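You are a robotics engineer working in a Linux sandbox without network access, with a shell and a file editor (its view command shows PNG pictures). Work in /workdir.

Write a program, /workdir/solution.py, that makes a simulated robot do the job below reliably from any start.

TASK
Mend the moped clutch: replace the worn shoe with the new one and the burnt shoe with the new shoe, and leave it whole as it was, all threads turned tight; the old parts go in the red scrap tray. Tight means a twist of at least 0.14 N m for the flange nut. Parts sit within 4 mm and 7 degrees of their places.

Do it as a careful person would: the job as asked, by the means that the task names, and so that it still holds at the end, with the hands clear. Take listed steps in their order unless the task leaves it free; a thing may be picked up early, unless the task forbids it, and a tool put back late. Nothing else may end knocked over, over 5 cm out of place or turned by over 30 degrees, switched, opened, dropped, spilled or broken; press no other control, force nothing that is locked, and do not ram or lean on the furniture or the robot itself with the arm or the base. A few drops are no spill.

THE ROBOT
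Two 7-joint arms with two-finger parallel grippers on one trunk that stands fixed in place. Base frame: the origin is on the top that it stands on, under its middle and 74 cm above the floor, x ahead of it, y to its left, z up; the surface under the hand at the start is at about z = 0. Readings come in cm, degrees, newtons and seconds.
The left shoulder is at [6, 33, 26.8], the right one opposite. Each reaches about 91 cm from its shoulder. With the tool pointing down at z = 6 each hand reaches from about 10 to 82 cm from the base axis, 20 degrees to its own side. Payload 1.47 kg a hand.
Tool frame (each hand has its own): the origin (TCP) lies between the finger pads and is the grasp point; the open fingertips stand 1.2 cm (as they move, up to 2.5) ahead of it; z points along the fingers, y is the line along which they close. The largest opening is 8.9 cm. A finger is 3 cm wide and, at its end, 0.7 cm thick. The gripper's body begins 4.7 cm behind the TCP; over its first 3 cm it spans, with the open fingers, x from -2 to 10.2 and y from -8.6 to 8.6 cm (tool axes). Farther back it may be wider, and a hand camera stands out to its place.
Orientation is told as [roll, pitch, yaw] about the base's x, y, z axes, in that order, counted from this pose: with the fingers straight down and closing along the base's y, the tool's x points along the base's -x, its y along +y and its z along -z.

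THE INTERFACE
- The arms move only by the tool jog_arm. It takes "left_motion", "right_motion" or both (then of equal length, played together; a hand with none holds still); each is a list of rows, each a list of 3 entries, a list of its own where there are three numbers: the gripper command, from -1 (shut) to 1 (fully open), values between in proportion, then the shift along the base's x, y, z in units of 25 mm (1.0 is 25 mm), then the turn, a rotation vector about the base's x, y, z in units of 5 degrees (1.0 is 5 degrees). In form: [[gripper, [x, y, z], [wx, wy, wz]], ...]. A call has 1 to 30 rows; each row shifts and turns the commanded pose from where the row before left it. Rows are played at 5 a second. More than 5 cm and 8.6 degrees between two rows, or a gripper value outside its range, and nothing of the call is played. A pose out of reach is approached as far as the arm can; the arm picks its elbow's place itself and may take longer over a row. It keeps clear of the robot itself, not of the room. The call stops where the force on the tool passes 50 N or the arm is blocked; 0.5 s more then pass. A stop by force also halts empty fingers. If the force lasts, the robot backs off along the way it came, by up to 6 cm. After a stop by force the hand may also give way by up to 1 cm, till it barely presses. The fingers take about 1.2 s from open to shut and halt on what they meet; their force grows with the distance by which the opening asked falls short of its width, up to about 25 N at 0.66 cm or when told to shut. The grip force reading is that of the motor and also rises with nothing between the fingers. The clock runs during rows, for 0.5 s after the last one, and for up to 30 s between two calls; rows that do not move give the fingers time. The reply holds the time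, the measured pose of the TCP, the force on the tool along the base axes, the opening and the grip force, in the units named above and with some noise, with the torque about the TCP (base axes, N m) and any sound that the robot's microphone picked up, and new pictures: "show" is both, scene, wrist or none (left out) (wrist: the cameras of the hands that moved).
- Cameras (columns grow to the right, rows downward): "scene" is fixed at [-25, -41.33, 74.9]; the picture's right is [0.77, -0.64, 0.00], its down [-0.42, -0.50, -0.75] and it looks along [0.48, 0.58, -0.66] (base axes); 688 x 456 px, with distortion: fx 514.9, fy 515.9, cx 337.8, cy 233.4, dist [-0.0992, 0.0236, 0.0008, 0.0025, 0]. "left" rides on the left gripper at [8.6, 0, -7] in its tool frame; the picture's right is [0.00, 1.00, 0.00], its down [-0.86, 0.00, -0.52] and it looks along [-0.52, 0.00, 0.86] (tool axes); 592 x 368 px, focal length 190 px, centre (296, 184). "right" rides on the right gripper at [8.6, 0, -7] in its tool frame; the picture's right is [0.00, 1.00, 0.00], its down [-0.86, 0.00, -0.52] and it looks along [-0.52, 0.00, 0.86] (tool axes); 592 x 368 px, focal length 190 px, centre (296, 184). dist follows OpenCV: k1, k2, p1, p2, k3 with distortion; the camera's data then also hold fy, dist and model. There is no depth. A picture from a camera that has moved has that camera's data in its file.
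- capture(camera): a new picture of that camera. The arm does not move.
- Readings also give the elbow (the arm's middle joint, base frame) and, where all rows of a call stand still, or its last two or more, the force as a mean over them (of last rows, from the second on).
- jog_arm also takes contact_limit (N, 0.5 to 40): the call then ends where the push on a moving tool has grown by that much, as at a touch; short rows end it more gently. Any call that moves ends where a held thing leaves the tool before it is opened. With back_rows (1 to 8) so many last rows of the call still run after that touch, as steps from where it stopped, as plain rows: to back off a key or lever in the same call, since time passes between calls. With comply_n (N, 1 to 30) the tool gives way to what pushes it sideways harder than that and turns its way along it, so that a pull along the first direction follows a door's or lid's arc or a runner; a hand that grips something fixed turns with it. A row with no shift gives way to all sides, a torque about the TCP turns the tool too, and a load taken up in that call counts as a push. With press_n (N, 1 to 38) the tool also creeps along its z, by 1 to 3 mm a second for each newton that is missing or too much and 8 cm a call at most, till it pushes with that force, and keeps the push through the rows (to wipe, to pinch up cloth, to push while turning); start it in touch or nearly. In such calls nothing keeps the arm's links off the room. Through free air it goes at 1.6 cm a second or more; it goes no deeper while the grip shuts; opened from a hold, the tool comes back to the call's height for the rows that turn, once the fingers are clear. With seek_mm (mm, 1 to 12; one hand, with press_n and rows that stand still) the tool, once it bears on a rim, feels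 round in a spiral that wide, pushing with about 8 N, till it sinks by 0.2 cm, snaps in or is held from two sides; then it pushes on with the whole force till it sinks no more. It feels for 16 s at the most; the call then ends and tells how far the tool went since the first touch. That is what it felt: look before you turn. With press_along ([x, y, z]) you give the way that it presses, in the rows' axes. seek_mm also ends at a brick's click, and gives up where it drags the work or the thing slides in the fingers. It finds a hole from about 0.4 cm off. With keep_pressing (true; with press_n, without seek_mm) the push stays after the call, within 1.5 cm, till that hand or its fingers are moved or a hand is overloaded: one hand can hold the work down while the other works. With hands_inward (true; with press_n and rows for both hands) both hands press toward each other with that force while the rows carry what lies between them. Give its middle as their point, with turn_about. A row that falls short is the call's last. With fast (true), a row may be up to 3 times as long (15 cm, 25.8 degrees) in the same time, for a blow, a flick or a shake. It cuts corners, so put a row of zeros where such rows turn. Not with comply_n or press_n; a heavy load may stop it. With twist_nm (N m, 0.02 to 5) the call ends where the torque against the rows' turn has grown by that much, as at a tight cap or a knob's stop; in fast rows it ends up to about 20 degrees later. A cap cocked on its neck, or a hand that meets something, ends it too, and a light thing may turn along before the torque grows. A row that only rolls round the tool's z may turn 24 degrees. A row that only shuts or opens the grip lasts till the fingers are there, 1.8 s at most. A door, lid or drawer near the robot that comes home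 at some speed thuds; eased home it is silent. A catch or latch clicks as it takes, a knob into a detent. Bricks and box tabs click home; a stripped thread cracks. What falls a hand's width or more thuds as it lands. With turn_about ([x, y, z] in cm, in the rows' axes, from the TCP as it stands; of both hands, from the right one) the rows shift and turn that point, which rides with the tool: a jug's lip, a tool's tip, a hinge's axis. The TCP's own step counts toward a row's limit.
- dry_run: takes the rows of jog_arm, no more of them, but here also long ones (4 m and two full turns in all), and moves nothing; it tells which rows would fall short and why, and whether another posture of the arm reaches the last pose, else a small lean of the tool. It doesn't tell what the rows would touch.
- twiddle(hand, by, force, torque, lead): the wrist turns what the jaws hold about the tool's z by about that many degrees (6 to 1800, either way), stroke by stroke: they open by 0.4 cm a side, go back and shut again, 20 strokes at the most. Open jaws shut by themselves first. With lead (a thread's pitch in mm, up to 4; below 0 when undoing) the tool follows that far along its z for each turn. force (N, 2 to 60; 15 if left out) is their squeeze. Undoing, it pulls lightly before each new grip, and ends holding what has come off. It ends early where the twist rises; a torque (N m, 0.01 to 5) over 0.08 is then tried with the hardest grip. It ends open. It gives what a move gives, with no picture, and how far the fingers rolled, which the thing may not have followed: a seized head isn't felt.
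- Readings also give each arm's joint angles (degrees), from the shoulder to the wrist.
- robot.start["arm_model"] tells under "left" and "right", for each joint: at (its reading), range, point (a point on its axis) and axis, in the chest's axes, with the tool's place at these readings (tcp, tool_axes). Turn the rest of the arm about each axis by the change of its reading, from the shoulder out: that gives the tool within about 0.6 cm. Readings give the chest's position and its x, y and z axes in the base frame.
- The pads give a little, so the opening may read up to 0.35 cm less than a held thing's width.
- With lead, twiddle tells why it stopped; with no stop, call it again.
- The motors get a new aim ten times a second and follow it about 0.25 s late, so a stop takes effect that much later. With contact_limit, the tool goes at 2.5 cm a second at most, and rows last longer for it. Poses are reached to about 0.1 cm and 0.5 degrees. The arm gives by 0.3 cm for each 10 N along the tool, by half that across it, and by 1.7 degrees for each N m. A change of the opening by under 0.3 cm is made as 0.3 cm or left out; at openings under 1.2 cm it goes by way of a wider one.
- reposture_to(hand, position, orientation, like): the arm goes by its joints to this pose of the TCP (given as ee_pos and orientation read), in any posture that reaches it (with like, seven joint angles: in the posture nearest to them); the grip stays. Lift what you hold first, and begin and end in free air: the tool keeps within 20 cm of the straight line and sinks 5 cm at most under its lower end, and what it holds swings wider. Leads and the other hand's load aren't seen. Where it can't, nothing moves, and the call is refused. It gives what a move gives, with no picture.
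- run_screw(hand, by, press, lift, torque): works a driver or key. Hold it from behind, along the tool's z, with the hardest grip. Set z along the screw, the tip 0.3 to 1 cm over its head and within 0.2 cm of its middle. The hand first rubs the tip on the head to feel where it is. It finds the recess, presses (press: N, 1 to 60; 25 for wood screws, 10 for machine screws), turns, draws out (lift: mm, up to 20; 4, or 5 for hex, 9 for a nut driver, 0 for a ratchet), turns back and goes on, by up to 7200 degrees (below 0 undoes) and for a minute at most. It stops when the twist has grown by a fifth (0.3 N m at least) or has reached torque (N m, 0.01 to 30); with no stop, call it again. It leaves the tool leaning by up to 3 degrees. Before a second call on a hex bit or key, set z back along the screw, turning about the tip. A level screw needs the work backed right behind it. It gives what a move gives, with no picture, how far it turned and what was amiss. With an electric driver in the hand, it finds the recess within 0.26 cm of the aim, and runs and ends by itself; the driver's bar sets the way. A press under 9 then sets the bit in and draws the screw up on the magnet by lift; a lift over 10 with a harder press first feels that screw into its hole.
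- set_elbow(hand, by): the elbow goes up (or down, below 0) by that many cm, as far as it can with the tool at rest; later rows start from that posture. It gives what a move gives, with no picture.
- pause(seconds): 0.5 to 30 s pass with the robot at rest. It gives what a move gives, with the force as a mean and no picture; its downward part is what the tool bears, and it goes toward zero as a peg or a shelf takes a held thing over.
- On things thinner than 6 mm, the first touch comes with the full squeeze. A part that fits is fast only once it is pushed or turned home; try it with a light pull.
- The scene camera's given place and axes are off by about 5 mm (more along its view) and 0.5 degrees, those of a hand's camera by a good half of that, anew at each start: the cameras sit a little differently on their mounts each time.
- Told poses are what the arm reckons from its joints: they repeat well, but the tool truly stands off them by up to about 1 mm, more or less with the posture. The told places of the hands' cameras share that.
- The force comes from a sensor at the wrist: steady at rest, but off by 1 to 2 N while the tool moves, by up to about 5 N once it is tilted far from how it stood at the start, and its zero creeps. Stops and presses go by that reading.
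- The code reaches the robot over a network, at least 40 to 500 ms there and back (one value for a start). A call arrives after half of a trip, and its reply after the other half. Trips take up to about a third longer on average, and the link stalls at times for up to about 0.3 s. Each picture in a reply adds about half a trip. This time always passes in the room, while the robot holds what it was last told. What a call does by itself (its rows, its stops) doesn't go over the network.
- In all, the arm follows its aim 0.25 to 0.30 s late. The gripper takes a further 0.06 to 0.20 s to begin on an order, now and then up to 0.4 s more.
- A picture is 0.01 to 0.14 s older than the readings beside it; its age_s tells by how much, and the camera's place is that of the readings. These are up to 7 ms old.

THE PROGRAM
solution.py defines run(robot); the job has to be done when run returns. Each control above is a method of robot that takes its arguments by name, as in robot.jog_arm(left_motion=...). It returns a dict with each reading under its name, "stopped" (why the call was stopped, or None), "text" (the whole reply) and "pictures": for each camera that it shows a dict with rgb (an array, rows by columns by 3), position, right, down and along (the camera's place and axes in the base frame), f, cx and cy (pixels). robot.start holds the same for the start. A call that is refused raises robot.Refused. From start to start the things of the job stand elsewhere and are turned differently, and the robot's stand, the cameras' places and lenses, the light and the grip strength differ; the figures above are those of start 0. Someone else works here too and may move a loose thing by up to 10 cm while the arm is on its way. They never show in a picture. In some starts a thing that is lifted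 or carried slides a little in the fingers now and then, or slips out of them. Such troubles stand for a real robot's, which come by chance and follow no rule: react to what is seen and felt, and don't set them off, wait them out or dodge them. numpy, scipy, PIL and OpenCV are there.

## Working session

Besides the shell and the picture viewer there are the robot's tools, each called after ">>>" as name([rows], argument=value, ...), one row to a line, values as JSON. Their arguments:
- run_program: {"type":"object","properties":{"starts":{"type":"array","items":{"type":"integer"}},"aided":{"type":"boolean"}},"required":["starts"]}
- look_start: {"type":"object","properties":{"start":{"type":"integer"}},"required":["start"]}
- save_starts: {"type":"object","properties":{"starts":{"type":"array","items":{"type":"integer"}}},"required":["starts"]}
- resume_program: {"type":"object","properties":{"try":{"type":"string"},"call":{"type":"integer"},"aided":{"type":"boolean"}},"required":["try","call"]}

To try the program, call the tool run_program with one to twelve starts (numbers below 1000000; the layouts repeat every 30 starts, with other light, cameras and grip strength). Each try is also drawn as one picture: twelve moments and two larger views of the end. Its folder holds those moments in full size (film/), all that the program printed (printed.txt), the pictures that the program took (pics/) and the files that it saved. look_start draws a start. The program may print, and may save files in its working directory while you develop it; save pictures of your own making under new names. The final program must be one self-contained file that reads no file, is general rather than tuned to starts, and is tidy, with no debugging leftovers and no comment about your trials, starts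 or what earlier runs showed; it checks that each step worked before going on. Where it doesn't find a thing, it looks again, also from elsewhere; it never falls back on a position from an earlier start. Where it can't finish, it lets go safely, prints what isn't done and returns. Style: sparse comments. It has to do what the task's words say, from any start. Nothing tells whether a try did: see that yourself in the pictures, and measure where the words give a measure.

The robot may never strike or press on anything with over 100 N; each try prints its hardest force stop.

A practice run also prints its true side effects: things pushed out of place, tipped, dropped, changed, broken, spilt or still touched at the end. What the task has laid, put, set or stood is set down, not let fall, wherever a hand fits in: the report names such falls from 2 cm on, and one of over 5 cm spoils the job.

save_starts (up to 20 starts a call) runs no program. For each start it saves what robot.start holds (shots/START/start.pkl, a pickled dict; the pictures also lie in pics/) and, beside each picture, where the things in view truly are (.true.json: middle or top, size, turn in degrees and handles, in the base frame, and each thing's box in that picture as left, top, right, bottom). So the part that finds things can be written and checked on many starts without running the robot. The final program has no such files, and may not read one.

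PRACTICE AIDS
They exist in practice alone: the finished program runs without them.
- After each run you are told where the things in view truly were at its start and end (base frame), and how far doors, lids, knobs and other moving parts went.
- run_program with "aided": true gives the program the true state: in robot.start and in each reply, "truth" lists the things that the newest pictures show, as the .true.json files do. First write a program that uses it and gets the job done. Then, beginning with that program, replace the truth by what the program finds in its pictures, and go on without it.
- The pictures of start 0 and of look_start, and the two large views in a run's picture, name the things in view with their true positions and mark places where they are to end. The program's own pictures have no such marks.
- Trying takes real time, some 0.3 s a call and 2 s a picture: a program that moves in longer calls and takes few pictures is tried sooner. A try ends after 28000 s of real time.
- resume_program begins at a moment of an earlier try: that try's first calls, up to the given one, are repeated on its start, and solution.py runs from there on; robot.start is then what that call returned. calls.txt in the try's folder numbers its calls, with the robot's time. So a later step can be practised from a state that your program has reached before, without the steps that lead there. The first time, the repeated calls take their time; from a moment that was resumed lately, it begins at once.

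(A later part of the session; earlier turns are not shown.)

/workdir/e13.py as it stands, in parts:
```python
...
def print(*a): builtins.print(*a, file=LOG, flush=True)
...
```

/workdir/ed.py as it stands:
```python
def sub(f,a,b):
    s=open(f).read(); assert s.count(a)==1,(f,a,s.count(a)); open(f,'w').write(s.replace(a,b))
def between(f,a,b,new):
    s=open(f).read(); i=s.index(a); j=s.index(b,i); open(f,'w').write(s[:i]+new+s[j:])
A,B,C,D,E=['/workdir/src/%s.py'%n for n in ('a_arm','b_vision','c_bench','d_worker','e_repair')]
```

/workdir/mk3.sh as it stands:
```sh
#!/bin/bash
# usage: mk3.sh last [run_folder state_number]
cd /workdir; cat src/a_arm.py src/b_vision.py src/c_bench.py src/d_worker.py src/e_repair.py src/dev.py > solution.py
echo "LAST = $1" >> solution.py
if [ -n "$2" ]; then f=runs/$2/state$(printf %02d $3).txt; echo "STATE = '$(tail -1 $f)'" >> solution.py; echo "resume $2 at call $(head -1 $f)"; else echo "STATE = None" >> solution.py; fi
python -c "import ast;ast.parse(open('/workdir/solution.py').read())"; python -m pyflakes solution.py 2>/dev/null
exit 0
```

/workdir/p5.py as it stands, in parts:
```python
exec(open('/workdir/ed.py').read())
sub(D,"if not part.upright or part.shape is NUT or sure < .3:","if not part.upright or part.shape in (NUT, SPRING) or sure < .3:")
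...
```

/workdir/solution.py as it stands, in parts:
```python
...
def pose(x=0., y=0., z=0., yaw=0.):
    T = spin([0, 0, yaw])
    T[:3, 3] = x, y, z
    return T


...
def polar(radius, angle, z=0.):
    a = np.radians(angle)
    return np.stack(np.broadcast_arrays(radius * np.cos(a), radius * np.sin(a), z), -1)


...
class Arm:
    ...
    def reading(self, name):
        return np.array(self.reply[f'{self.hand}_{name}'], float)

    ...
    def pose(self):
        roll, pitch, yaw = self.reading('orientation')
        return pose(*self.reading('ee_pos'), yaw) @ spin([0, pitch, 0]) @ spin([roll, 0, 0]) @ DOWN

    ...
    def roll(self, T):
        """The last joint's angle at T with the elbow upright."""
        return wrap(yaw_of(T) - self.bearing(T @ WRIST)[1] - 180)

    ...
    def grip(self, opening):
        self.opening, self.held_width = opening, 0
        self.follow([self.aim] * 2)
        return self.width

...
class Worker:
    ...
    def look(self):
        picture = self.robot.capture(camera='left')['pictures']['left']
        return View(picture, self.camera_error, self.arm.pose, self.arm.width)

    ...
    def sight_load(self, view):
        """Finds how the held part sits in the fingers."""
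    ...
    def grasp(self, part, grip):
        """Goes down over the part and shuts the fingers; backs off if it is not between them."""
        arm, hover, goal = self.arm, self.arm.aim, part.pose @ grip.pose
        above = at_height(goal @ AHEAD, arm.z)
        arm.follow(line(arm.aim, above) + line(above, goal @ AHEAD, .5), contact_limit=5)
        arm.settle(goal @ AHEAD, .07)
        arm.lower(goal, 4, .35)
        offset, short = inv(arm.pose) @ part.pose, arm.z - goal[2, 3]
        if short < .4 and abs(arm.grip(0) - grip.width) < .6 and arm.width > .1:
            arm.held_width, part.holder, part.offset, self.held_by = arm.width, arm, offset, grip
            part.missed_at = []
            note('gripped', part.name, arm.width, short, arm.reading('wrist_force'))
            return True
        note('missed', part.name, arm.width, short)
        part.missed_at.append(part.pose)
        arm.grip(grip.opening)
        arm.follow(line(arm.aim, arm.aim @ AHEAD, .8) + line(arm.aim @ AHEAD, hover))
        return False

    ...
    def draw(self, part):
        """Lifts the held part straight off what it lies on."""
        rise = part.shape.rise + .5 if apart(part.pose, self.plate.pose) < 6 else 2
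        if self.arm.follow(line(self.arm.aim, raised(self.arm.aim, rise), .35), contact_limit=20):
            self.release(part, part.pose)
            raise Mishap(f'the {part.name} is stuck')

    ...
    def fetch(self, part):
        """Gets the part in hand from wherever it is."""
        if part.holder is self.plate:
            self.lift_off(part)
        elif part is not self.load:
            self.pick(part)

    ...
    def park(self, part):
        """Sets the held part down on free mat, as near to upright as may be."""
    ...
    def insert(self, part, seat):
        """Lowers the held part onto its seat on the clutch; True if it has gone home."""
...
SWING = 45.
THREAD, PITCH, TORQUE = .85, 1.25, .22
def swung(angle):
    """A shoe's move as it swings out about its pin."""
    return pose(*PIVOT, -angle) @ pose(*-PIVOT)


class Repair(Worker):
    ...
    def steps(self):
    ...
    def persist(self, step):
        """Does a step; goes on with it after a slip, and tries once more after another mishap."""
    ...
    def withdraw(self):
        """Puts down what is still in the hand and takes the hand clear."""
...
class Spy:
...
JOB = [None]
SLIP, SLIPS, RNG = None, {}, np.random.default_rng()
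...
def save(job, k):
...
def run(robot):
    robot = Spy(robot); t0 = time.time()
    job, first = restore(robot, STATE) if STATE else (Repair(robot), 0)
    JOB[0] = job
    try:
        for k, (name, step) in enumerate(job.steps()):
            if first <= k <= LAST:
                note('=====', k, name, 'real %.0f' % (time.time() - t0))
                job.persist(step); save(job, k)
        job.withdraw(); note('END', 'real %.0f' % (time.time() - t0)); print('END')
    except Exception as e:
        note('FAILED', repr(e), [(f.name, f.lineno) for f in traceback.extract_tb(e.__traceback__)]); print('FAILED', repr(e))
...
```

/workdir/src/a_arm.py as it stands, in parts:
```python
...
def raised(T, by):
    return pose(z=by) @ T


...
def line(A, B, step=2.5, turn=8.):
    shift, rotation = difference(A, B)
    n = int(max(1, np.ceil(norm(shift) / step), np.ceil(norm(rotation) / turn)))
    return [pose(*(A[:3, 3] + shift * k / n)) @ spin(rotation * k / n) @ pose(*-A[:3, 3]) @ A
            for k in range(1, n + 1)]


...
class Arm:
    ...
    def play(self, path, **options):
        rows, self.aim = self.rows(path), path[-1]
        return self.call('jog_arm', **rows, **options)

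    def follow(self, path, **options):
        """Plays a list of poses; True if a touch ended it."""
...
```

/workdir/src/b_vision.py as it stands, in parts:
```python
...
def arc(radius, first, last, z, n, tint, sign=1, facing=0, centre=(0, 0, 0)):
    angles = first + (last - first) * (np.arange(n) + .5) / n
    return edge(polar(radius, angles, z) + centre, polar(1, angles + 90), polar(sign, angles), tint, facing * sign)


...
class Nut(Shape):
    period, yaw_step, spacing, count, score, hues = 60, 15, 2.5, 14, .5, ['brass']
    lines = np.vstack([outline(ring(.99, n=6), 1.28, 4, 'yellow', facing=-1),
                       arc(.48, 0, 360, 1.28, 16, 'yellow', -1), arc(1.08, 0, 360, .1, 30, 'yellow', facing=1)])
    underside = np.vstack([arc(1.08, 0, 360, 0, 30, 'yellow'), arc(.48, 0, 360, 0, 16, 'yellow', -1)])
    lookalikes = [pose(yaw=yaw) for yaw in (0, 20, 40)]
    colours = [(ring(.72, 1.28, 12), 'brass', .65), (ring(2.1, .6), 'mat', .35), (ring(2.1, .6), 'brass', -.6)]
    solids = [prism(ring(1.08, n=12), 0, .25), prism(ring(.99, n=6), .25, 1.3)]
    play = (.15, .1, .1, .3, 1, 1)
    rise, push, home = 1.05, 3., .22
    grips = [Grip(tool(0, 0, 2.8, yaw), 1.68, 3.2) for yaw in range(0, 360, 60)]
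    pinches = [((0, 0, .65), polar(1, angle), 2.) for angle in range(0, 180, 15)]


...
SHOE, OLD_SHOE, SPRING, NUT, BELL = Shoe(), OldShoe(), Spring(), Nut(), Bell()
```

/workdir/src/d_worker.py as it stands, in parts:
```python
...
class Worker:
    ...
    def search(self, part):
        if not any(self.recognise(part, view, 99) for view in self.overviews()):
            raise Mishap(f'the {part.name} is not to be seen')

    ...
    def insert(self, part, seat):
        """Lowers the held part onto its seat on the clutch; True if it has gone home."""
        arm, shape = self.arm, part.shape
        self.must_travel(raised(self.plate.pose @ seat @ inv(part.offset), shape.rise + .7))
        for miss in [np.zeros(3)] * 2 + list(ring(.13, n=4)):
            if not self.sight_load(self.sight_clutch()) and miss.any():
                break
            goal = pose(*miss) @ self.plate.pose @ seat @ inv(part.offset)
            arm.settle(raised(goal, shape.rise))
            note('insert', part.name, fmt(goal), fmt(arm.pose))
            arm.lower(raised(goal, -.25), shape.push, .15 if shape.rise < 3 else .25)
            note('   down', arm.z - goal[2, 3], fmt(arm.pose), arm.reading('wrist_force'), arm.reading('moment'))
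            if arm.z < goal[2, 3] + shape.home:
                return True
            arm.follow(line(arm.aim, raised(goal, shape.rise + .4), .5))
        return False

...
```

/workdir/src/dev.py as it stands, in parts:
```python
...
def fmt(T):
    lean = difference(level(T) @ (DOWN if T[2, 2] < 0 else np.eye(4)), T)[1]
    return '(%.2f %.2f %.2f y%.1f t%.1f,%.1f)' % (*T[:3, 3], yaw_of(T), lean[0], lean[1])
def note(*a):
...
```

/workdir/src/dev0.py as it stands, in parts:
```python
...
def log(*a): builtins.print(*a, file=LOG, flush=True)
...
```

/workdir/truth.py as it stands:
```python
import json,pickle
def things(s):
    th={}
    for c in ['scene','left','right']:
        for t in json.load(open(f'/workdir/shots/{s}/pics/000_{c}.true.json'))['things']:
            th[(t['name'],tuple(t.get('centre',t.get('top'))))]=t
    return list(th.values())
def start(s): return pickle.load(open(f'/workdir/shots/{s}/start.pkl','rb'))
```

```bash
cd /workdir && cp -r src old/src_v6 && cat t22.py t21.py lib.py elib.py dl.sh; ls runs | tail -30; for r in 040_start7 040_start23; do echo == $r; grep -n "tightening" -A200 runs/$r/log.txt | grep "held\|insert\|down\|gripped\|twiddle\|gap" | cut -c1-190 | head -30; done
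```

```text
exec(open('/workdir/lib.py').read())
import re
rows=[]
for log in sorted(glob.glob('runs/0[234][0-9]_start*/log.txt')):
    L=open(log).read().split('\n'); fresh=None
    for k,l in enumerate(L):
        if 'gripped nut' in l: fresh=l
        if 'held nut' in l and fresh:
            n=int(l[1:].split()[0]); f=log.replace('log.txt','c%03d.pkl'%n)
            downs=[]
            for m in L[k:]:
                if 'twiddle' in m or 'set down' in m or 'DROPPED' in m: break
                if re.search(r'\] +down -?\d',m): downs.append(float(m.split('down')[1].split()[0]))
            try: pic,P,w,mount,parts,truth=pickle.load(open(f,'rb'))
            except Exception as e: fresh=None; continue
            v=View(pic,mount,P,w); T=[p for p in parts if p[3]=='arm'][0][2]; pinch=P@pose(z=1.7); off=inv(pinch)@T; out=''
            for hole in (.48,.53):
                NUT.lines=np.vstack([outline(ring(.99, n=6), 1.28, 4, 'yellow', facing=-1),arc(hole, 0, 360, 1.28, 16, 'yellow', -1), arc(1.08, 0, 360, .1, 30, 'yellow', facing=1)])
                for play in ((.15,.1,.1,.3,1,1),(.15,.1,0,0,0,0)):
                    fit=Fit([(NUT,off)],[v],pinch,play,[apply(T,s) for s in NUT.solids],(10,7,4,2.5,1.5)); out+=' | %5.2f %5.2f %5.2f'%tuple((inv(pinch)@fit.pose)[:3,3])
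            print(log[5:16],'sh',fresh.split('gripped nut')[1].split()[1].rjust(5),out,' tries',len(downs),'ok' if downs and downs[-1]<.22 else '--'); fresh=None
exec(open('/workdir/lib.py').read())
ims=[]
for f in sys.argv[1:]:
    pic,P,w,mount,parts,truth=pickle.load(open('runs/%s.pkl'%f,'rb')); v=View(pic,mount,P,w)
    name,sh,T,h=[p for p in parts if p[3]=='arm'][0]; shape=SH[sh]
    c=v.project(apply(T,shape.middle)); W=32; k=6
    im=cv2.getRectSubPix(v.rgb[:,:,::-1].astype(np.uint8),(2*W,2*W),tuple(map(float,c))); im=cv2.resize(im,None,fx=k,fy=k,interpolation=cv2.INTER_CUBIC); im=(255*(im/255.)**.75).astype(np.uint8)
    loc,e,n,ok=v.match(shape.edges(apply(inv(T),v.camera[:3,3])),T,v.fingers,10)
    for p,q,o in zip(v.project(apply(T,loc)),e,ok):
        cv2.circle(im,tuple(np.round((p-c)*k+W*k-.5).astype(int).tolist()),2,(0,0,255),-1)
        if o: cv2.circle(im,tuple(np.round((q-c)*k+W*k-.5).astype(int).tolist()),2,(0,255,0),-1)
    ims.append(im); print(f,fmt(T),[t['centre'] for t in truth if 'flange' in t['name']])
cv2.imwrite('v/m.png',np.hstack(ims))
import pickle,glob,sys,time,json
for f in ['a_arm','b_vision','c_bench','d_worker','e_repair']: exec(open(f'/workdir/src/{f}.py').read())
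def note(*a): pass
def fmt(T):
    lean = difference(level(T) @ (DOWN if T[2, 2] < 0 else np.eye(4)), T)[1]
    return '(%.2f %.2f %.2f y%.1f t%.1f,%.1f)' % (*T[:3, 3], yaw_of(T), lean[0], lean[1])
SH={type(s).__name__:s for s in (CARRIER,PLATE,TRAY,SHOE,OLD_SHOE,SPRING,NUT,BELL)}
exec(open('/workdir/lib.py').read())
from truth import start
def load_e(f):
    d=pickle.load(open(f,'rb')); s=int(f.split('start')[1].split('/')[0])
    class R: pass
    R.start=start(27); job=Repair(R)
    for name,sh,P in d['parts']: job.add(name,SH[sh],P)
    job.plate,job.tray=job.parts[:2]
    if not any(p.shape is CARRIER for p in job.parts): job.add('carrier',CARRIER,EYE,job.plate)
    job.floor=Floor.__new__(Floor); job.floor.hills=d['hills'].astype(np.float32); job.floor.update(job.solids())
    views=[]
    for rgb,cam,foc,cen,fing in d['views']:
        v=View.__new__(View); v.rgb=rgb.astype(np.float32); v.light=255*(v.rgb/255)**1.6; v.camera,v.focal,v.centre,v.fingers=cam,foc,cen,fing
        v.size=np.array(rgb.shape[1::-1]); v.colours=v.classify(); views.append(v)
    return job,job.parts[d['k']],views,d
#!/bin/bash
# dl.sh log from_call to_call [max lines]
awk -v a=$2 -v b=$3 '{n=substr($1,2)+0} n>=a && n<=b' runs/$1/log.txt | grep "DRILL\|found\|approach\|gripped\|missed\|set down\|dragged\|FAILED\|DROPPED\|STOP\|examine\|rival" | sed 's/np.float64//; s/ d\[.*//; s/  */ /g' | cut -c1-170 | head -${4:-24}
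035_start4
035_start5
035_start6
036_start2
036_start4
036_start6
036_start7
037_start2
037_start4
037_start6
037_start7
037_start8
038_start11
038_start2
038_start4
038_start6
038_start8
038_start9
039_start13
039_start16
039_start2
039_start4
039_start8
039_start9
040_start0
040_start10
040_start14
040_start19
040_start23
040_start7
== 040_start7
353-[460 939] gripped nut 1.67 -0.0 [-0.5  0.  -0.6]
357-[463 942] held nut ok n28 0.97 d[ 0.15  0.04 -0.12] r[ 0.  -0.2  0.1]
358-[465 944] insert nut (14.34 8.03 12.07 y-179.8 t-0.0,-0.1) (14.36 8.01 13.18 y179.9 t-0.2,-0.1)
359-[466 946]    down 0.56 (14.40 8.01 12.63 y180.0 t-0.2,-0.1) [ 0.1  0.2 -0.6] [ 0.02 -0.11  0.01]
361-[468 947] held nut ok n28 0.97 d[ 0.13  0.04 -0.12] r[-0.   0.3  0. ]
362-[469 948] insert nut (14.21 8.02 11.94 y-179.8 t-0.0,0.2) (14.18 8.00 12.97 y-179.5 t0.2,0.0)
363-[470 950]    down 0.74 (14.18 7.98 12.68 y-179.5 t0.2,0.0) [-0.7 -0.1 -0.4] [ 0.02 -0.1   0.01]
365-[472 950] held nut ok n25 0.89 d[-0.   -0.03 -0.04] r[ 0.   0.1 -0. ]
366-[477 955] insert nut (14.36 8.03 11.89 y-179.8 t-0.1,0.3) (14.41 8.06 12.94 y-179.6 t-0.1,0.4)
367-[478 956]    down 0.82 (14.31 8.02 12.71 y-179.6 t-0.1,0.4) [-0.4  0.1 -0.4] [ 0.02 -0.08  0.  ]
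369-[480 958] held nut ok n27 1.00 d[ 0.05 -0.04 -0.02] r[-0.   0.1 -0.1]
370-[481 958] insert nut (14.17 8.16 11.88 y-179.9 t-0.1,0.4) (14.18 8.17 12.91 y179.9 t-0.1,0.4)
371-[482 960]    down 0.83 (14.18 8.14 12.71 y179.9 t-0.1,0.4) [-0.6  0.1 -0.5] [ 0.01 -0.1   0.  ]
373-[484 961] held nut ok n26 0.96 d[ 0.03  0.02 -0.03] r[ 0.  -0.1  0.1]
374-[489 966] insert nut (13.99 8.02 11.85 y-179.8 t-0.1,0.3) (13.99 8.00 12.96 y-179.6 t0.0,-0.1)
375-[490 967]    down 0.86 (13.99 7.99 12.71 y-179.6 t0.0,-0.1) [-0.5 -0.1 -0.3] [ 0.   -0.08  0.  ]
377-[492 968] held nut ok n28 1.00 d[ 0.02  0.03 -0.05] r[ 0.   0.1 -0.1]
378-[496 972] insert nut (14.10 7.89 11.80 y-179.8 t-0.1,0.4) (14.13 7.90 12.78 y-179.6 t-0.0,0.6)
379-[497 973]    down 0.91 (14.11 7.89 12.71 y-179.6 t-0.0,0.6) [-0.5  0.1 -0.2] [ 0.03 -0.09  0.  ]
382-[502 982] set down nut 0.37 (28.02 11.98 0.37 y-120.4 t-0.0,-0.1) (27.71 11.69 2.79 y-120.2 t-0.4,0.0)
387-[510 994] gripped nut 1.67 -0.05 [-0.2 -0.1 -0.7]
424-[557 1060] gripped nut 1.73 0.0 [-0.4  0.2 -0.7]
427-[561 1067] set down nut -0.01 (26.02 17.99 -0.01 y-103.6 t-0.1,0.1) (25.98 18.01 2.79 y136.3 t-0.3,0.1)
432-[569 1082] gripped nut 1.67 -0.03 [-0.7  0.1 -0.7]
436-[572 1087] held nut ok n24 0.86 d[ 0.18  0.09 -0.07] r[ 0.  -0.2 -0. ]
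437-[577 1092] insert nut (14.34 8.03 12.11 y179.9 t0.2,-0.0) (14.36 8.01 13.17 y179.9 t-0.0,-0.1)
438-[578 1094]    down 0.06 (14.38 7.99 12.17 y179.8 t0.2,-0.2) [ 1.   0.6 -0.3] [-0.03 -0.1   0.  ]
439-[579 1137] twiddle  (14.49 7.99 11.86 y-0.4 t0.4,-0.3) 2.65 [ 91. -34. -21. 165. -16.  49. -96.]
440-[581 1184] twiddle  (14.44 8.00 11.59 y-0.9 t-0.1,-0.6) 2.65 [ 91. -35. -22. 166. -17.  48. -96.]
441-[583 1232] twiddle  (14.57 7.98 11.33 y-0.1 t0.5,-0.2) 2.65 [ 91. -33. -22. 166. -16.  48. -96.]
== 040_start23
574-[766 1757] gripped nut 1.67 0.01 [ 0.6 -0.5 -0.3]
578-[769 1761] held nut ok n23 0.79 d[ 0.19  0.07 -0.11] r[ 0.  -0.2 -0. ]
579-[774 1769] insert nut (29.46 2.88 12.19 y-119.9 t0.3,-0.1) (29.44 2.84 13.25 y-119.8 t0.2,-0.1)
580-[775 1771]    down 0.44 (29.51 2.92 12.63 y-120.3 t0.7,-0.3) [ 0.8 -0.5 -0.3] [ 0.14  0.13 -0.01]
582-[777 1773] held nut ok n24 0.83 d[ 0.02 -0.02 -0.05] r[-0.   0.1 -0. ]
583-[782 1780] insert nut (29.49 2.84 12.16 y-119.9 t0.1,0.0) (29.43 2.85 13.16 y-119.8 t0.2,-0.1)
584-[783 1782]    down 0.56 (29.47 2.83 12.72 y-119.8 t0.2,-0.1) [ 0.7 -0.5 -0.2] [ 0.09  0.13 -0.01]
586-[785 1783] held nut ok n25 0.86 d[ 0.04 -0.   -0.04] r[-0.  -0.1  0. ]
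587-[790 1790] insert nut (29.58 2.83 12.13 y-119.9 t0.2,-0.0) (29.63 2.88 13.16 y-119.8 t0.1,-0.2)
588-[791 1793]    down 0.54 (29.58 2.90 12.67 y-119.8 t0.1,-0.2) [ 0.5 -0.3 -0.5] [ 0.12  0.08 -0.01]
590-[793 1794] held nut ok n23 0.79 d[ 0.01  0.01 -0.  ] r[-0.   0.1  0. ]
591-[795 1798] insert nut (29.43 2.94 12.12 y-119.9 t0.1,0.0) (29.39 2.93 13.15 y-119.8 t0.3,0.3)
592-[796 1800]    down 0.54 (29.44 2.95 12.66 y-120.3 t0.3,-0.2) [ 1.1  0.  -0.4] [ 0.11  0.09 -0.01]
594-[798 1801] held nut ok n26 0.90 d[-0.07  0.03 -0.04] r[ 0.  -0.1  0.1]
595-[800 1805] insert nut (29.33 2.86 12.09 y-119.8 t0.2,-0.0) (29.32 2.82 13.18 y-119.9 t0.3,-0.1)
596-[801 1807]    down 0.65 (29.36 2.81 12.74 y-119.9 t0.3,-0.1) [ 0.5 -0.7 -0.4] [ 0.14  0.12 -0.01]
598-[803 1808] held nut ok n25 0.86 d[ 0.08 -0.03 -0.01] r[-0.  -0.2  0. ]
599-[808 1815] insert nut (29.45 2.68 12.08 y-119.8 t0.4,-0.1) (29.49 2.69 13.16 y-119.8 t0.3,-0.1)
600-[809 1817]    down 0.64 (29.52 2.69 12.72 y-119.8 t0.3,-0.1) [ 0.1 -0.5 -0.1] [ 0.1   0.06 -0.01]
603-[814 1827] set down nut 0.26 (29.98 15.93 0.26 y-149.6 t0.1,0.0) (29.93 15.64 2.82 y-89.5 t0.5,0.1)
612-[826 1848] gripped nut 1.67 -0.03 [ 0.7 -0.6 -0.3]
616-[829 1853] held nut ok n24 0.86 d[ 0.2   0.1  -0.11] r[ 0.  -0.5  0. ]
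617-[834 1860] insert nut (29.47 2.83 12.17 y-120.0 t0.4,-0.3) (29.44 2.80 13.21 y-119.9 t0.7,-0.0)
618-[835 1862]    down 0.48 (29.45 2.85 12.65 y-119.9 t0.5,-0.5) [ 0.6 -0.1 -0.2] [0.1  0.09 0.  ]
620-[837 1864] held nut ok n25 0.89 d[ 0.04  0.01 -0.1 ] r[ 0.  -0.1  0.1]
621-[842 1871] insert nut (29.45 2.80 12.06 y-119.9 t0.5,-0.3) (29.39 2.88 13.10 y-120.0 t0.4,0.0)
622-[843 1873]    down 0.57 (29.43 2.89 12.63 y-120.0 t0.4,-0.0) [ 1.2 -0.2 -0.3] [0.12 0.1  0.  ]
624-[845 1875] held nut ok n24 0.86 d[ 0.03  0.01 -0.01] r[ 0.   0.2 -0.1]
625-[850 1882] insert nut (29.56 2.78 12.05 y-120.0 t0.3,-0.2) (29.60 2.81 13.06 y-120.0 t0.4,-0.0)
626-[851 1884]    down 0.58 (29.51 2.86 12.63 y-120.0 t0.4,-0.6) [ 0.6 -0.3 -0.2] [0.13 0.13 0.  ]
```

```bash
cd /workdir && cat > t23.py <<'EOF'
import glob,re,sys,collections
pat=sys.argv[1:] or ['runs/03[0-5]_start*','runs/040_start*']
S=collections.defaultdict(list)
for p in pat:
  for d in sorted(glob.glob(p)):
    try: L=open(d+'/log.txt').read().split('\n')
    except: continue
    cur=None;seq=[]
    for l in L+['=====']:
        if '=====' in l:
            if seq: S[cur].append((d[5:],seq))
            seq=[]
        m=re.search(r'\] insert (\w+)',l)
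        if m: cur=m.group(1)
        m=re.search(r'\] +down (-?[\d.]+)',l)
        if m: seq.append(float(m.group(1)))
for k,v in S.items():
    print(k, len(v), collections.Counter(len(s) for _,s in v))
    for d,s in v:
        if len(s)>1: print('    ',d,s)
EOF
python t23.py; python t22.py | tail -32
```

```text
new 15 Counter({1: 12, 6: 1, 2: 1, 8: 1})
     040_start14 [0.99, 1.82, 1.77, 2.01, 1.84, 0.13]
     040_start23 [1.62, 0.07]
     040_start23 [1.7, 1.58, 1.82, 1.56, 1.73, 1.79, 1.68, -0.03]
spring 12 Counter({1: 11, 2: 1})
     040_start19 [0.56, 0.19]
bell 6 Counter({1: 6})
nut 6 Counter({1: 1, 31: 1, 28: 1, 4: 1, 96: 1, 7: 1})
     035_start3 [0.53, 0.69, 0.24, 0.84, 0.89, 0.87, 0.44, 0.63, 0.57, 0.71, 0.74, 0.74, 0.48, 0.69, 0.65, 0.8, 0.81, 0.86, 0.51, 0.6, 0.58, 0.72, 0.72, 0.69, 0.59, 0.74, 0.62, 0.75, 0.75, 0.79, 0.1]
     035_start5 [0.48, 0.57, 0.58, 0.55, 0.66, 0.61, 0.44, 0.57, 0.61, 0.58, 0.59, 0.62, 0.49, 0.62, 0.56, 0.43, 0.61, 0.6, 0.46, 0.63, 0.52, 0.53, 0.61, 0.63, 0.49, 0.55, 0.54, 0.07]
     040_start19 [0.32, 0.46, 0.48, 0.06]
     040_start23 [0.44, 0.56, 0.54, 0.54, 0.65, 0.64, 0.48, 0.57, 0.58, 0.56, 0.63, 0.65, 0.48, 0.6, 0.61, 0.5, 0.66, 0.66, 0.32, 0.42, 0.55, 0.49, 0.58, 0.61, 0.86, 0.84, 0.81, 0.78, 0.8, 0.76, 0.44, 0.55, 0.61, 0.5, 0.61, 0.65, 0.42, 0.55, 0.53, 0.5, 0.65, 0.63, 0.49, 0.6, 0.62, 0.52, 0.62, 0.66, 0.76, 0.69, 0.6, 0.65, 0.68, 0.69, 0.56, 0.59, 0.58, 0.54, 0.56, 0.59, 0.38, 0.52, 0.52, 0.54, 0.67, 0.67, 0.42, 0.58, 0.54, 0.48, 0.61, 0.6, 0.41, 0.51, 0.6, 0.48, 0.62, 0.61, 0.53, 0.52, 0.58, 0.43, 0.61, 0.65, 0.46, 0.55, 0.6, 0.54, 0.66, 0.65, 0.41, 0.55, 0.58, 0.44, 0.62, 0.57]
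     040_start7 [0.56, 0.74, 0.82, 0.83, 0.86, 0.91, 0.06]
029_start13 sh -0.08  |  0.02 -0.08 -0.04 | -0.02 -0.08  0.00 | -0.06 -0.07  0.05 | -0.01 -0.08  0.00  tries 2 ok
035_start1/ sh   0.0  | -0.03 -0.14 -0.12 | -0.12 -0.13 -0.00 | -0.08 -0.16 -0.09 | -0.16 -0.15  0.00  tries 1 ok
035_start3/ sh -0.05  |  0.12 -0.02 -0.11 |  0.01 -0.03  0.00 |  0.02 -0.02 -0.01 |  0.01 -0.02  0.00  tries 6 --
035_start3/ sh  0.03  |  0.06 -0.00 -0.10 | -0.05  0.01  0.00 |  0.02 -0.02 -0.06 | -0.05 -0.02  0.00  tries 6 --
035_start3/ sh -0.06  |  0.12 -0.05 -0.10 | -0.00 -0.04  0.00 |  0.06 -0.04 -0.03 |  0.03 -0.04  0.00  tries 6 --
035_start3/ sh -0.03  |  0.22 -0.01 -0.09 |  0.13 -0.02  0.00 |  0.15 -0.01 -0.03 |  0.12 -0.01  0.00  tries 6 --
035_start3/ sh -0.03  |  0.17 -0.09 -0.14 |  0.01 -0.08  0.00 |  0.07 -0.09 -0.03 |  0.03 -0.09  0.00  tries 6 --
035_start3/ sh  0.01  | -0.00 -0.03 -0.08 | -0.08 -0.03 -0.00 | -0.01 -0.04 -0.08 | -0.09 -0.05  0.00  tries 1 ok
035_start5/ sh -0.03  |  0.19  0.01 -0.14 |  0.08  0.01  0.00 |  0.09  0.01 -0.05 |  0.04  0.01  0.00  tries 6 --
035_start5/ sh  0.03  |  0.20  0.07 -0.13 |  0.10  0.06  0.00 |  0.08  0.07 -0.01 |  0.07  0.07 -0.00  tries 6 --
035_start5/ sh -0.05  |  0.11  0.10 -0.13 | -0.01  0.09  0.00 | -0.02  0.10 -0.01 | -0.03  0.10  0.00  tries 6 --
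035_start5/ sh -0.09  |  0.15  0.10 -0.11 |  0.05  0.09  0.00 |  0.04  0.10 -0.01 |  0.03  0.10  0.00  tries 6 --
035_start5/ sh -0.14  |  0.20  0.08 -0.05 |  0.15  0.07 -0.00 |  0.09  0.08  0.06 |  0.14  0.08  0.00  tries 4 ok
040_start19 sh -0.03  |  0.13  0.14 -0.14 |  0.01  0.12 -0.00 |  0.07  0.15 -0.09 | -0.01  0.15  0.00  tries 4 ok
040_start23 sh  0.01  |  0.19  0.07 -0.11 |  0.10  0.06  0.00 |  0.08  0.08 -0.01 |  0.07  0.08  0.00  tries 6 --
040_start23 sh -0.03  |  0.20  0.10 -0.11 |  0.10  0.08  0.00 |  0.10  0.10 -0.02 |  0.08  0.10  0.00  tries 6 --
040_start23 sh -0.12  |  0.21  0.03 -0.07 |  0.13  0.03 -0.00 |  0.11  0.04  0.03 |  0.13  0.04  0.00  tries 6 --
040_start23 sh  0.02  |  0.16  0.03 -0.12 |  0.06  0.02  0.00 |  0.08  0.03 -0.05 |  0.02  0.03  0.00  tries 6 --
040_start23 sh  -0.0  |  0.09  0.05  0.03 |  0.12  0.09  0.00 |  0.09  0.08 -0.01 |  0.10  0.11  0.00  tries 6 --
040_start23 sh -0.04  |  0.17  0.05 -0.11 |  0.07  0.04  0.00 |  0.05  0.05  0.01 |  0.05  0.05  0.00  tries 6 --
040_start23 sh -0.03  |  0.09  0.13 -0.13 | -0.02  0.12  0.00 | -0.03  0.14 -0.01 | -0.04  0.14  0.00  tries 6 --
040_start23 sh  -0.0  |  0.18  0.03 -0.08 |  0.10  0.03  0.00 |  0.08  0.03  0.00 |  0.09  0.03  0.00  tries 6 --
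040_start23 sh -0.09  |  0.37  0.06  0.22 |  0.49  0.06  0.00 |  0.30  0.08  0.29 |  0.48  0.05  0.00  tries 6 --
040_start23 sh -0.07  |  0.17  0.03 -0.11 |  0.06  0.01  0.00 |  0.05  0.03 -0.00 |  0.05  0.03  0.00  tries 6 --
040_start23 sh -0.01  |  0.16  0.06 -0.10 |  0.06  0.05 -0.00 |  0.07  0.08 -0.03 |  0.04  0.08  0.00  tries 6 --
040_start23 sh -0.13  |  0.24  0.10 -0.04 |  0.20  0.10  0.00 |  0.12  0.10  0.07 |  0.19  0.10  0.00  tries 6 --
040_start23 sh -0.04  |  0.11  0.06 -0.01 |  0.11  0.06  0.00 |  0.11  0.09 -0.02 |  0.09  0.09  0.00  tries 6 --
040_start23 sh -0.05  |  0.16  0.02 -0.09 |  0.08  0.01 -0.00 |  0.06  0.03  0.01 |  0.06  0.03  0.00  tries 6 --
040_start23 sh -0.09  |  0.19  0.05 -0.07 |  0.13  0.04 -0.00 |  0.09  0.06  0.02 |  0.11  0.06 -0.00  tries 6 --
040_start23 sh -0.08  |  0.16  0.05 -0.10 |  0.07  0.04  0.00 |  0.04  0.05  0.02 |  0.06  0.06  0.00  tries 6 --
040_start7/ sh  -0.0  |  0.15  0.04 -0.12 |  0.04  0.02  0.00 |  0.10  0.06 -0.08 |  0.03  0.06  0.00  tries 6 --
040_start7/ sh -0.03  |  0.18  0.09 -0.07 |  0.11  0.09 -0.00 |  0.09  0.10  0.01 |  0.10  0.10 -0.00  tries 1 ok
```

```bash
cd /workdir && python - <<'EOF'
exec(open('/workdir/ed.py').read())
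sub(B,"arc(.48, 0, 360, 1.28, 16, 'yellow', -1), arc(1.08, 0, 360, .1, 30","arc(.53, 0, 360, 1.28, 16, 'yellow', -1), arc(1.08, 0, 360, .1, 30")
sub(B,"arc(.48, 0, 360, 0, 16, 'yellow', -1)])","arc(.53, 0, 360, 0, 16, 'yellow', -1)])")
sub(B,"play = (.15, .1, .1, .3, 1, 1)","play = (.15, .05, .03, .3, .3, .3)")
sub(D,"""            if arm.z < goal[2, 3] + shape.home:
                return True
            arm.follow(line(arm.aim, raised(goal, shape.rise + .4), .5))
""","""            if arm.z > goal[2, 3] + shape.home and shape in (NUT, SHOE):
                arm.play([arm.aim] * 2, press_n=shape.push, press_along=[0, 0, -1], seek_mm=3)
                note('   sought', arm.z - goal[2, 3], fmt(arm.pose), arm.reply['text'][:600])
            if arm.z < goal[2, 3] + shape.home:
                return True
            arm.follow(line(arm.aim, raised(goal, shape.rise + .4), .5))
""")
EOF
grep -n "=====" runs/040_start23/log.txt; grep -n "=====" runs/040_start14/log.txt; ls runs/040_start23 | grep state; awk '{n=substr($1,2)+0} n>=100 && n<=620' runs/040_start23/log.txt | grep "=====\|insert new\|down\|held new\|gripped new\|INJECT" | cut -c1-170 | head -60
```

```text
1:[0 0] ===== 0 finding the parts real 0
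4:[19 30] ===== 1 measuring the clutch real 37
21:[35 63] ===== 2 taking the nut off real 64
33:[53 258] ===== 3 taking the bell off real 301
43:[66 292] ===== 4 taking the spring off real 336
53:[79 321] ===== 5 taking the spring off real 370
63:[92 350] ===== 6 telling the old shoes apart real 399
68:[95 354] ===== 7 scrapping the worn shoe real 403
85:[124 415] ===== 8 fitting a new shoe for the worn shoe real 468
132:[181 540] ===== 9 scrapping the burnt shoe real 593
153:[214 608] ===== 10 fitting a new shoe for the burnt shoe real 659
250:[349 865] ===== 11 hooking a spring on real 936
272:[368 901] ===== 12 hooking a spring on real 969
526:[710 1639] ===== 13 putting the bell on real 1730
569:[760 1740] ===== 14 tightening the nut real 1831
1:[0 0] ===== 0 finding the parts real 0
4:[19 23] ===== 1 measuring the clutch real 28
17:[31 44] ===== 2 taking the nut off real 48
29:[52 232] ===== 3 taking the bell off real 282
39:[65 260] ===== 4 taking the spring off real 311
49:[78 283] ===== 5 taking the spring off real 336
63:[95 309] ===== 6 telling the old shoes apart real 362
68:[98 312] ===== 7 scrapping the worn shoe real 365
598:[804 1384] ===== 8 fitting a new shoe for the worn shoe real 1561
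669:[904 1532] ===== 9 scrapping the burnt shoe real 1726
state00.txt
state01.txt
state02.txt
state03.txt
state04.txt
state05.txt
state06.txt
state07.txt
state08.txt
state09.txt
state10.txt
state11.txt
state12.txt
state13.txt
[122 411] set down worn shoe 0.04 (36.80 -17.45 0.44 y90.0 t-0.0,-0.0) (33.32 -17.31 3.20 y-91.5 t-1.5,0.0)
[124 415] ===== 8 fitting a new shoe for the worn shoe real 468
[130 432] gripped new shoe 3.0 -0.02 [-0.2  0.1  0.1]
[133 432] INJECT new shoe 7
[153 485] gripped new shoe 3.0 -0.05 [ 0.7  0.1 -0.1]
[156 489] held new shoe ok n110 0.93 d[-0.   -0.12  0.02] r[0.1 0.2 0.4]
[157 492] insert new shoe (34.44 -0.73 6.22 y40.4 t0.2,-0.2) (34.48 -0.73 8.43 y40.1 t0.3,-0.1)
[158 494]    down 1.62 (34.45 -0.78 7.84 y40.4 t0.2,0.1) [ 0.3  0.  -1.2] [-0.05  0.04  0.  ]
[160 496] held new shoe ok n109 0.93 d[-0.02  0.01 -0.02] r[-0.3  0.1  0.2]
[161 498] insert new shoe (34.43 -0.72 6.13 y40.6 t0.1,-0.4) (34.40 -0.74 8.28 y40.8 t0.0,-0.5)
[162 502]    down 0.07 (34.45 -0.79 6.20 y40.9 t0.0,-0.4) [ 0.4 -0.4  0.6] [-0.08  0.06  0.04]
[181 540] ===== 9 scrapping the burnt shoe real 593
[212 604] set down burnt shoe 0.06 (30.81 -16.45 0.47 y90.3 t0.1,-0.1) (27.20 -16.09 3.25 y-94.3 t-2.3,0.4)
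[214 608] ===== 10 fitting a new shoe for the burnt shoe real 659
[225 634] gripped new shoe 3.05 -0.05 [0.1 0.3 0.4]
[228 634] INJECT new shoe 3
[252 691] gripped new shoe 3.05 0.03 [-0.3  0.4  0.3]
[256 703] set down new shoe 0.04 (18.05 12.01 0.04 y51.8 t0.0,0.0) (18.44 15.66 3.03 y178.6 t0.0,9.8)
[264 720] gripped new shoe 3.0 -0.05 [0.5 0.2 0. ]
[267 724] held new shoe ok n102 0.84 d[-0.03 -0.17  0.03] r[ 0.3  0.1 -0.8]
[268 726] insert new shoe (24.70 6.85 6.21 y-140.7 t-0.2,-0.1) (24.71 6.88 8.42 y-140.4 t-0.1,0.1)
[269 728]    down 1.7 (24.69 6.84 7.91 y-140.4 t-0.1,0.1) [-0.8  0.2 -0.1] [-0.1   0.02 -0.05]
[271 730] held new shoe ok n100 0.85 d[ 0.05  0.05 -0.02] r[0.1 0.2 0. ]
[272 732] insert new shoe (24.66 6.87 6.21 y-140.6 t-0.4,0.1) (24.64 6.90 8.41 y-140.9 t-0.6,-0.2)
[273 734]    down 1.58 (24.63 6.88 7.79 y-140.9 t-0.6,-0.2) [ 0.5  0.5 -1.5] [-0.07  0.09 -0.01]
[275 736] held new shoe ok n98 0.84 d[-0.02  0.01 -0.  ] r[-0.   0.1 -0. ]
[276 738] insert new shoe (24.80 6.88 6.21 y-140.6 t-0.4,0.1) (24.76 6.88 8.38 y-140.4 t-0.5,0.3)
[277 740]    down 1.82 (24.77 6.85 8.03 y-140.4 t-0.5,0.3) [ 0.2  0.4 -1.8] [-0.06  0.05 -0.02]
[279 741] held new shoe ok n98 0.84 d[ 0.   -0.01 -0.02] r[-0. -0. -0.]
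[282 746] insert new shoe (24.68 6.99 6.20 y-140.7 t-0.4,0.1) (24.65 7.01 8.40 y-140.4 t-0.7,-0.2)
[283 748]    down 1.56 (24.61 6.89 7.76 y-140.7 t-0.5,-0.2) [ 0.  -0.4 -1.9] [-0.08  0.08 -0.05]
[285 750] held new shoe ok n94 0.84 d[ 0.05  0.02 -0.01] r[-0.1  0.2  0.1]
[290 757] insert new shoe (24.49 6.85 6.18 y-140.6 t-0.4,0.4) (24.48 6.78 8.40 y-140.6 t-0.4,0.3)
[291 760]    down 1.73 (24.56 6.78 7.91 y-140.6 t-0.3,0.2) [ 0.8  1.  -0.5] [-0.07 -0.02  0.02]
[293 761] held new shoe ok n100 0.85 d[-0.06 -0.02 -0.02] r[-0.1  0.3 -0.2]
[298 768] insert new shoe (24.67 6.75 6.18 y-140.7 t-0.5,0.7) (24.72 6.67 8.38 y-140.6 t-0.6,1.1)
[299 771]    down 1.79 (24.69 6.81 7.97 y-140.4 t-0.5,0.9) [ 0.2  0.4 -1.6] [-0.05  0.04 -0.01]
[304 781] set down new shoe 0.08 (17.99 11.93 0.07 y44.7 t0.1,0.1) (15.71 14.71 2.74 y-141.1 t-0.4,0.8)
[312 797] gripped new shoe 3.0 -0.04 [0.1 0.9 0.3]
[315 801] held new shoe ok n91 0.82 d[-0.18  0.    0.26] r[ 0.2  0.1 -2.9]
[320 808] insert new shoe (24.77 6.99 6.47 y-143.0 t-0.3,0.1) (24.80 6.96 8.60 y-142.9 t-0.5,0.2)
[321 810]    down 1.68 (24.77 6.94 8.15 y-142.9 t-0.1,0.1) [-0.2  0.7 -1.6] [-0.1  -0.02 -0.01]
[323 812] held new shoe ok n100 0.85 d[ 0.04 -0.04  0.02] r[ 0.1  0.1 -0.2]
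[324 814] insert new shoe (24.77 6.96 6.47 y-143.2 t-0.5,0.1) (24.79 6.96 8.62 y-143.4 t-0.6,0.2)
[325 819]    down -0.03 (24.75 6.96 6.44 y-143.4 t-0.4,-0.1) [-0.3  0.7  0.1] [-0.05 -0.03 -0.01]
[349 865] ===== 11 hooking a spring on real 936
[360 890]    down 0.25 (27.82 5.74 8.12 y175.7 t0.1,-1.9) [-0.1  0.6 -0.1] [-0.07 -0.02 -0.02]
[368 901] ===== 12 hooking a spring on real 969
[388 935] INJECT spring 6
[427 1023] set down spring 0.01 (41.87 25.97 1.41 y-85.0 t16.6,-9.3) (41.71 24.79 3.02 y-85.2 t61.3,-4.6)
[475 1124] set down spring 0.11 (40.10 22.24 0.96 y157.2 t-60.0,25.2) (40.51 23.27 2.26 y67.1 t-60.0,25.3)
[519 1223] set down spring 0.04 (16.13 10.27 0.53 y141.2 t55.2,-43.1) (16.76 10.98 2.36 y52.4 t-51.2,39.8)
[575 1341] set down spring 0.04 (40.07 22.19 0.37 y156.3 t36.5,-15.6) (40.45 23.15 2.29 y66.8 t-59.7,25.9)
```

```bash
cd /workdir && cat > xins.py <<'EOF'
def run(robot):
    robot = Spy(robot); t0 = time.time(); job = Repair(robot); JOB[0] = job; arm = job.arm
    def drill(part, seat, n):
        for i in range(n):
            off = polar([0, .12, 0, .22][i % 4], RNG.uniform(0, 360))
            def once():
                job.fetch(part)
                note('DRILL', part.name, off)
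                if job.held_by is part.grip and job.insert(part, pose(*off) @ seat):
                    note('DRILL ok', fmt(arm.pose), arm.reading('wrist_force'))
                    if part.shape is SHOE: job.sight_load(job.look())
                    job.draw(part)
                else: note('DRILL failed')
                job.park(part)
            job.persist(once)
    try:
        for k, (name, step) in enumerate(job.steps()):
            note('=====', k, name, 'real %.0f' % (time.time() - t0))
            job.persist(step); save(job, k)
            if k == 2:
                nut = job.nut
                starts = [raised(nut.seat, THREAD) @ pose(yaw=yaw) for yaw in range(0, 360, 60)]
                drill(nut, min(starts, key=lambda T: abs(arm.roll(job.plate.pose @ T @ nut.grip.pose) - 90)), NUTS)
            if k == 7:
                shoe = job.new[0]; shoe.seat, shoe.grip = job.old[0].seat, job.old[0].grip
                drill(shoe, shoe.seat @ swung(SWING), SHOES)
                break
        job.withdraw(); note('END', 'real %.0f' % (time.time() - t0)); print('END')
    except Exception as e:
        note('FAILED', repr(e), [(f.name, f.lineno) for f in traceback.extract_tb(e.__traceback__)]); print('FAILED', repr(e))
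EOF
./mk3.sh 99; cat xins.py >> solution.py; echo "NUTS, SHOES = 4, 4" >> solution.py
```

```text
(no output)
```

>>> run_program(starts=[23,5,3,14], aided=true)

```text
start 23: the program ran to its end; ended at 802 s after 314 calls; force stops 0; side effects: none; picture: runs/041_start23/film.png
truly, at the start (base frame, cm): new shoe middle [6.1, 17.9, 1.4], turned -115.0 degrees; new shoe middle [41.2, 26.2, 1.4], turned -91.0 degrees; blue shoe spring middle [29.3, 0.3, 5.9], turned 175.0 degrees; clutch bell middle [29.5, 3.0, 6.1], turned -90.0 degrees; flange nut middle [29.5, 3.0, 9.3], turned -90.0 degrees; worn shoe middle [31.4, 2.8, 4.9], turned -90.0 degrees; burnt shoe middle [27.6, 3.2, 4.9], turned 90.0 degrees; red scrap tray top [30.5, -16.5, 0.4], turned -90.0 degrees; red scrap tray middle [30.5, -16.5, 1.3], turned -90.0 degrees; clutch leaflet middle [59.7, 2.8, 13.3], turned -88.0 degrees; long head nut middle [36.0, 40.6, 2.1], turned -90.0 degrees; thick washer middle [30.8, 40.6, 2.1], turned -90.0 degrees; red plug cap middle [41.4, 43.8, 3.4], turned -90.0 degrees
truly, at the end (base frame, cm): new shoe middle [6.1, 17.9, 1.4], turned -115.0 degrees; new shoe middle [41.1, 16.5, 1.4], turned -135.0 degrees; blue shoe spring middle [15.9, 4.1, 0.5], turned 175.0 degrees; blue shoe spring middle [15.9, -3.9, 0.5], turned 175.0 degrees; clutch bell middle [27.8, 26.0, 2.5], turned -89.0 degrees; flange nut middle [29.9, 15.9, 0.7], turned -60.0 degrees; worn shoe middle [34.9, -17.3, 1.8], turned 90.0 degrees; burnt shoe middle [27.5, 3.2, 4.9], turned 90.0 degrees; red scrap tray top [30.5, -16.5, 0.4], turned -90.0 degrees; clutch leaflet middle [59.7, 2.8, 13.3], turned -88.0 degrees; long head nut middle [36.0, 40.6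, 2.1], turned -90.0 degrees; red plug cap middle [41.4, 43.8, 3.4], turned -90.0 degrees; thick washer middle [30.8, 40.6, 2.1], turned -90.0 degrees; long head nut middle [36.0, 45.0, 2.1], turned -90.0 degrees; hollow dowel middle [25.6, 40.6, 1.6], turned -90.0 degrees; thick washer middle [30.8, 45.0, 2.1], turned -90.0 degrees
END

start 5: the program ran to its end; ended at 668 s after 290 calls; force stops 0; side effects: none; picture: runs/041_start5/film.png
truly, at the start (base frame, cm): new shoe middle [38.3, 28.9, 1.4], turned 106.0 degrees; new shoe middle [22.0, 27.8, 1.4], turned 61.0 degrees; blue shoe spring middle [24.7, 5.7, 5.9], turned 175.0 degrees; blue shoe spring middle [24.3, 0.3, 5.9], turned 175.0 degrees; clutch bell middle [24.5, 3.0, 6.1], turned -90.0 degrees; flange nut middle [24.5, 3.0, 9.3], turned -90.0 degrees; worn shoe middle [26.4, 2.8, 4.9], turned -90.0 degrees; burnt shoe middle [22.6, 3.2, 4.9], turned 90.0 degrees; red scrap tray top [25.5, -16.5, 0.4], turned -90.0 degrees; red plug cap middle [36.4, 43.8, 3.4], turned -90.0 degrees; clutch leaflet middle [53.9, -3.8, 13.3], turned -87.0 degrees; new spark plug middle [36.4, 51.6, 4.7], turned -90.0 degrees; long head nut middle [31.0, 40.6, 2.1], turned -90.0 degrees; long head nut middle [31.0, 45.0, 2.1], turned -90.0 degrees; long head nut middle [31.0, 49.4, 2.1], turned -90.0 degrees; red scrap tray middle [25.5, -16.5, 1.3], turned -90.0 degrees
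truly, at the end (base frame, cm): new shoe middle [33.9, 28.3, 1.4], turned -75.0 degrees; new shoe middle [22.0, 27.8, 1.4], turned 61.0 degrees; blue shoe spring middle [36.0, 6.1, 0.5], turned 85.0 degrees; blue shoe spring middle [34.0, 16.0, 0.5], turned 85.0 degrees; clutch bell middle [11.9, 10.0, 2.5], turned -90.0 degrees; flange nut middle [26.0, 15.9, 0.7], turned -60.0 degrees; worn shoe middle [29.8, -17.3, 1.8], turned 90.0 degrees; burnt shoe middle [22.6, 3.2, 4.9], turned 90.0 degrees; red scrap tray top [25.5, -16.5, 0.4], turned -90.0 degrees; long head nut middle [31.0, 40.6, 2.1], turned -90.0 degrees; red plug cap middle [36.4, 43.8, 3.4], turned -90.0 degrees; thick washer middle [25.8, 40.6, 2.1], turned -90.0 degrees; long head nut middle [31.0, 45.0, 2.1], turned -90.0 degrees; thick washer middle [25.8, 45.0, 2.1], turned -90.0 degrees; hollow dowel middle [20.6, 40.6, 1.6], turned -90.0 degrees; long head nut middle [31.0, 49.4, 2.1], turned -90.0 degrees
END

start 3: the program ran to its end; ended at 733 s after 327 calls; force stops 1, the hardest at 50 N; side effects: none; picture: runs/041_start3/film.png
truly, at the start (base frame, cm): new shoe middle [15.5, 18.9, 1.4], turned 130.0 degrees; new shoe middle [28.3, 6.7, 1.4], turned -69.0 degrees; blue shoe spring middle [14.7, 5.7, 5.9], turned 175.0 degrees; clutch bell middle [14.5, 3.0, 6.1], turned -90.0 degrees; flange nut middle [14.5, 3.0, 9.3], turned -90.0 degrees; worn shoe middle [16.4, 2.8, 4.9], turned -90.0 degrees; burnt shoe middle [12.6, 3.2, 4.9], turned 90.0 degrees; red scrap tray top [15.5, -16.5, 0.4], turned -90.0 degrees; clutch leaflet middle [47.4, 5.4, 13.3], turned -89.0 degrees; red scrap tray middle [15.5, -16.5, 1.3], turned -90.0 degrees; red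 plug cap middle [26.4, 43.8, 3.4], turned -90.0 degrees; long head nut middle [21.0, 40.6, 2.1], turned -90.0 degrees; thick washer middle [15.8, 40.6, 2.1], turned -90.0 degrees; long head nut middle [21.0, 45.0, 2.1], turned -90.0 degrees
truly, at the end (base frame, cm): new shoe middle [29.0, -29.7, 1.4], turned -135.0 degrees; new shoe middle [28.3, 6.7, 1.4], turned -69.0 degrees; blue shoe spring middle [29.9, -6.0, 0.5], turned 114.0 degrees; blue shoe spring middle [33.9, -20.0, 0.5], turned 144.0 degrees; clutch bell middle [29.9, 30.0, 2.5], turned -90.0 degrees; flange nut middle [25.8, 20.0, 0.7], turned -91.0 degrees; worn shoe middle [19.8, -16.7, 1.8], turned 135.0 degrees; burnt shoe middle [12.6, 3.2, 4.9], turned 90.0 degrees; red scrap tray top [15.5, -16.5, 0.4], turned -90.0 degrees; red scrap tray middle [15.5, -16.5, 1.3], turned -90.0 degrees; clutch leaflet middle [47.4, 5.4, 13.3], turned -89.0 degrees
END

start 14: the program ran to its end; ended at 638 s after 300 calls; force stops 0; side effects: none; picture: runs/041_start14/film.png
truly, at the start (base frame, cm): new shoe middle [34.4, 18.6, 1.4], turned 91.0 degrees; new shoe middle [20.8, 19.0, 1.4], turned -10.0 degrees; blue shoe spring middle [29.7, 5.7, 5.9], turned 175.0 degrees; blue shoe spring middle [29.3, 0.3, 5.9], turned 175.0 degrees; clutch bell middle [29.5, 3.0, 6.1], turned -90.0 degrees; flange nut middle [29.5, 3.0, 9.3], turned -90.0 degrees; worn shoe middle [31.4, 2.8, 4.9], turned -90.0 degrees; burnt shoe middle [27.6, 3.2, 4.9], turned 90.0 degrees; red scrap tray top [30.5, -16.5, 0.4], turned -90.0 degrees; clutch leaflet middle [61.6, 9.8, 13.3], turned -86.0 degrees; long head nut middle [36.0, 40.6, 2.1], turned -90.0 degrees; red plug cap middle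 [41.4, 43.8, 3.4], turned -90.0 degrees; thick washer middle [30.8, 40.6, 2.1], turned -90.0 degrees; red scrap tray middle [30.5, -16.5, 1.3], turned -90.0 degrees; long head nut middle [36.0, 45.0, 2.1], turned -90.0 degrees; hollow dowel middle [25.6, 40.6, 1.6], turned -90.0 degrees
truly, at the end (base frame, cm): new shoe middle [35.2, 18.6, 1.4], turned -135.0 degrees; new shoe middle [20.8, 19.0, 1.4], turned -10.0 degrees; blue shoe spring middle [15.9, 2.0, 0.5], turned 175.0 degrees; blue shoe spring middle [16.0, 10.0, 0.5], turned 175.0 degrees; clutch bell middle [43.9, -3.0, 2.5], turned -90.0 degrees; flange nut middle [42.0, 10.0, 0.7], turned -91.0 degrees; worn shoe middle [34.8, -17.0, 1.8], turned 104.0 degrees; burnt shoe middle [27.6, 3.2, 4.9], turned 90.0 degrees; red scrap tray top [30.5, -16.6, 0.4], turned -90.0 degrees; clutch leaflet middle [61.6, 9.8, 13.3], turned -86.0 degrees; long head nut middle [36.0, 40.6, 2.1], turned -90.0 degrees; thick washer middle [30.8, 40.6, 2.1], turned -90.0 degrees; red plug cap middle [41.4, 43.8, 3.4], turned -90.0 degrees; hollow dowel middle [25.6, 40.6, 1.6], turned -90.0 degrees; long head nut middle [36.0, 45.0, 2.1], turned -90.0 degrees; thick washer middle [30.8, 45.0, 2.1], turned -90.0 degrees
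END
```

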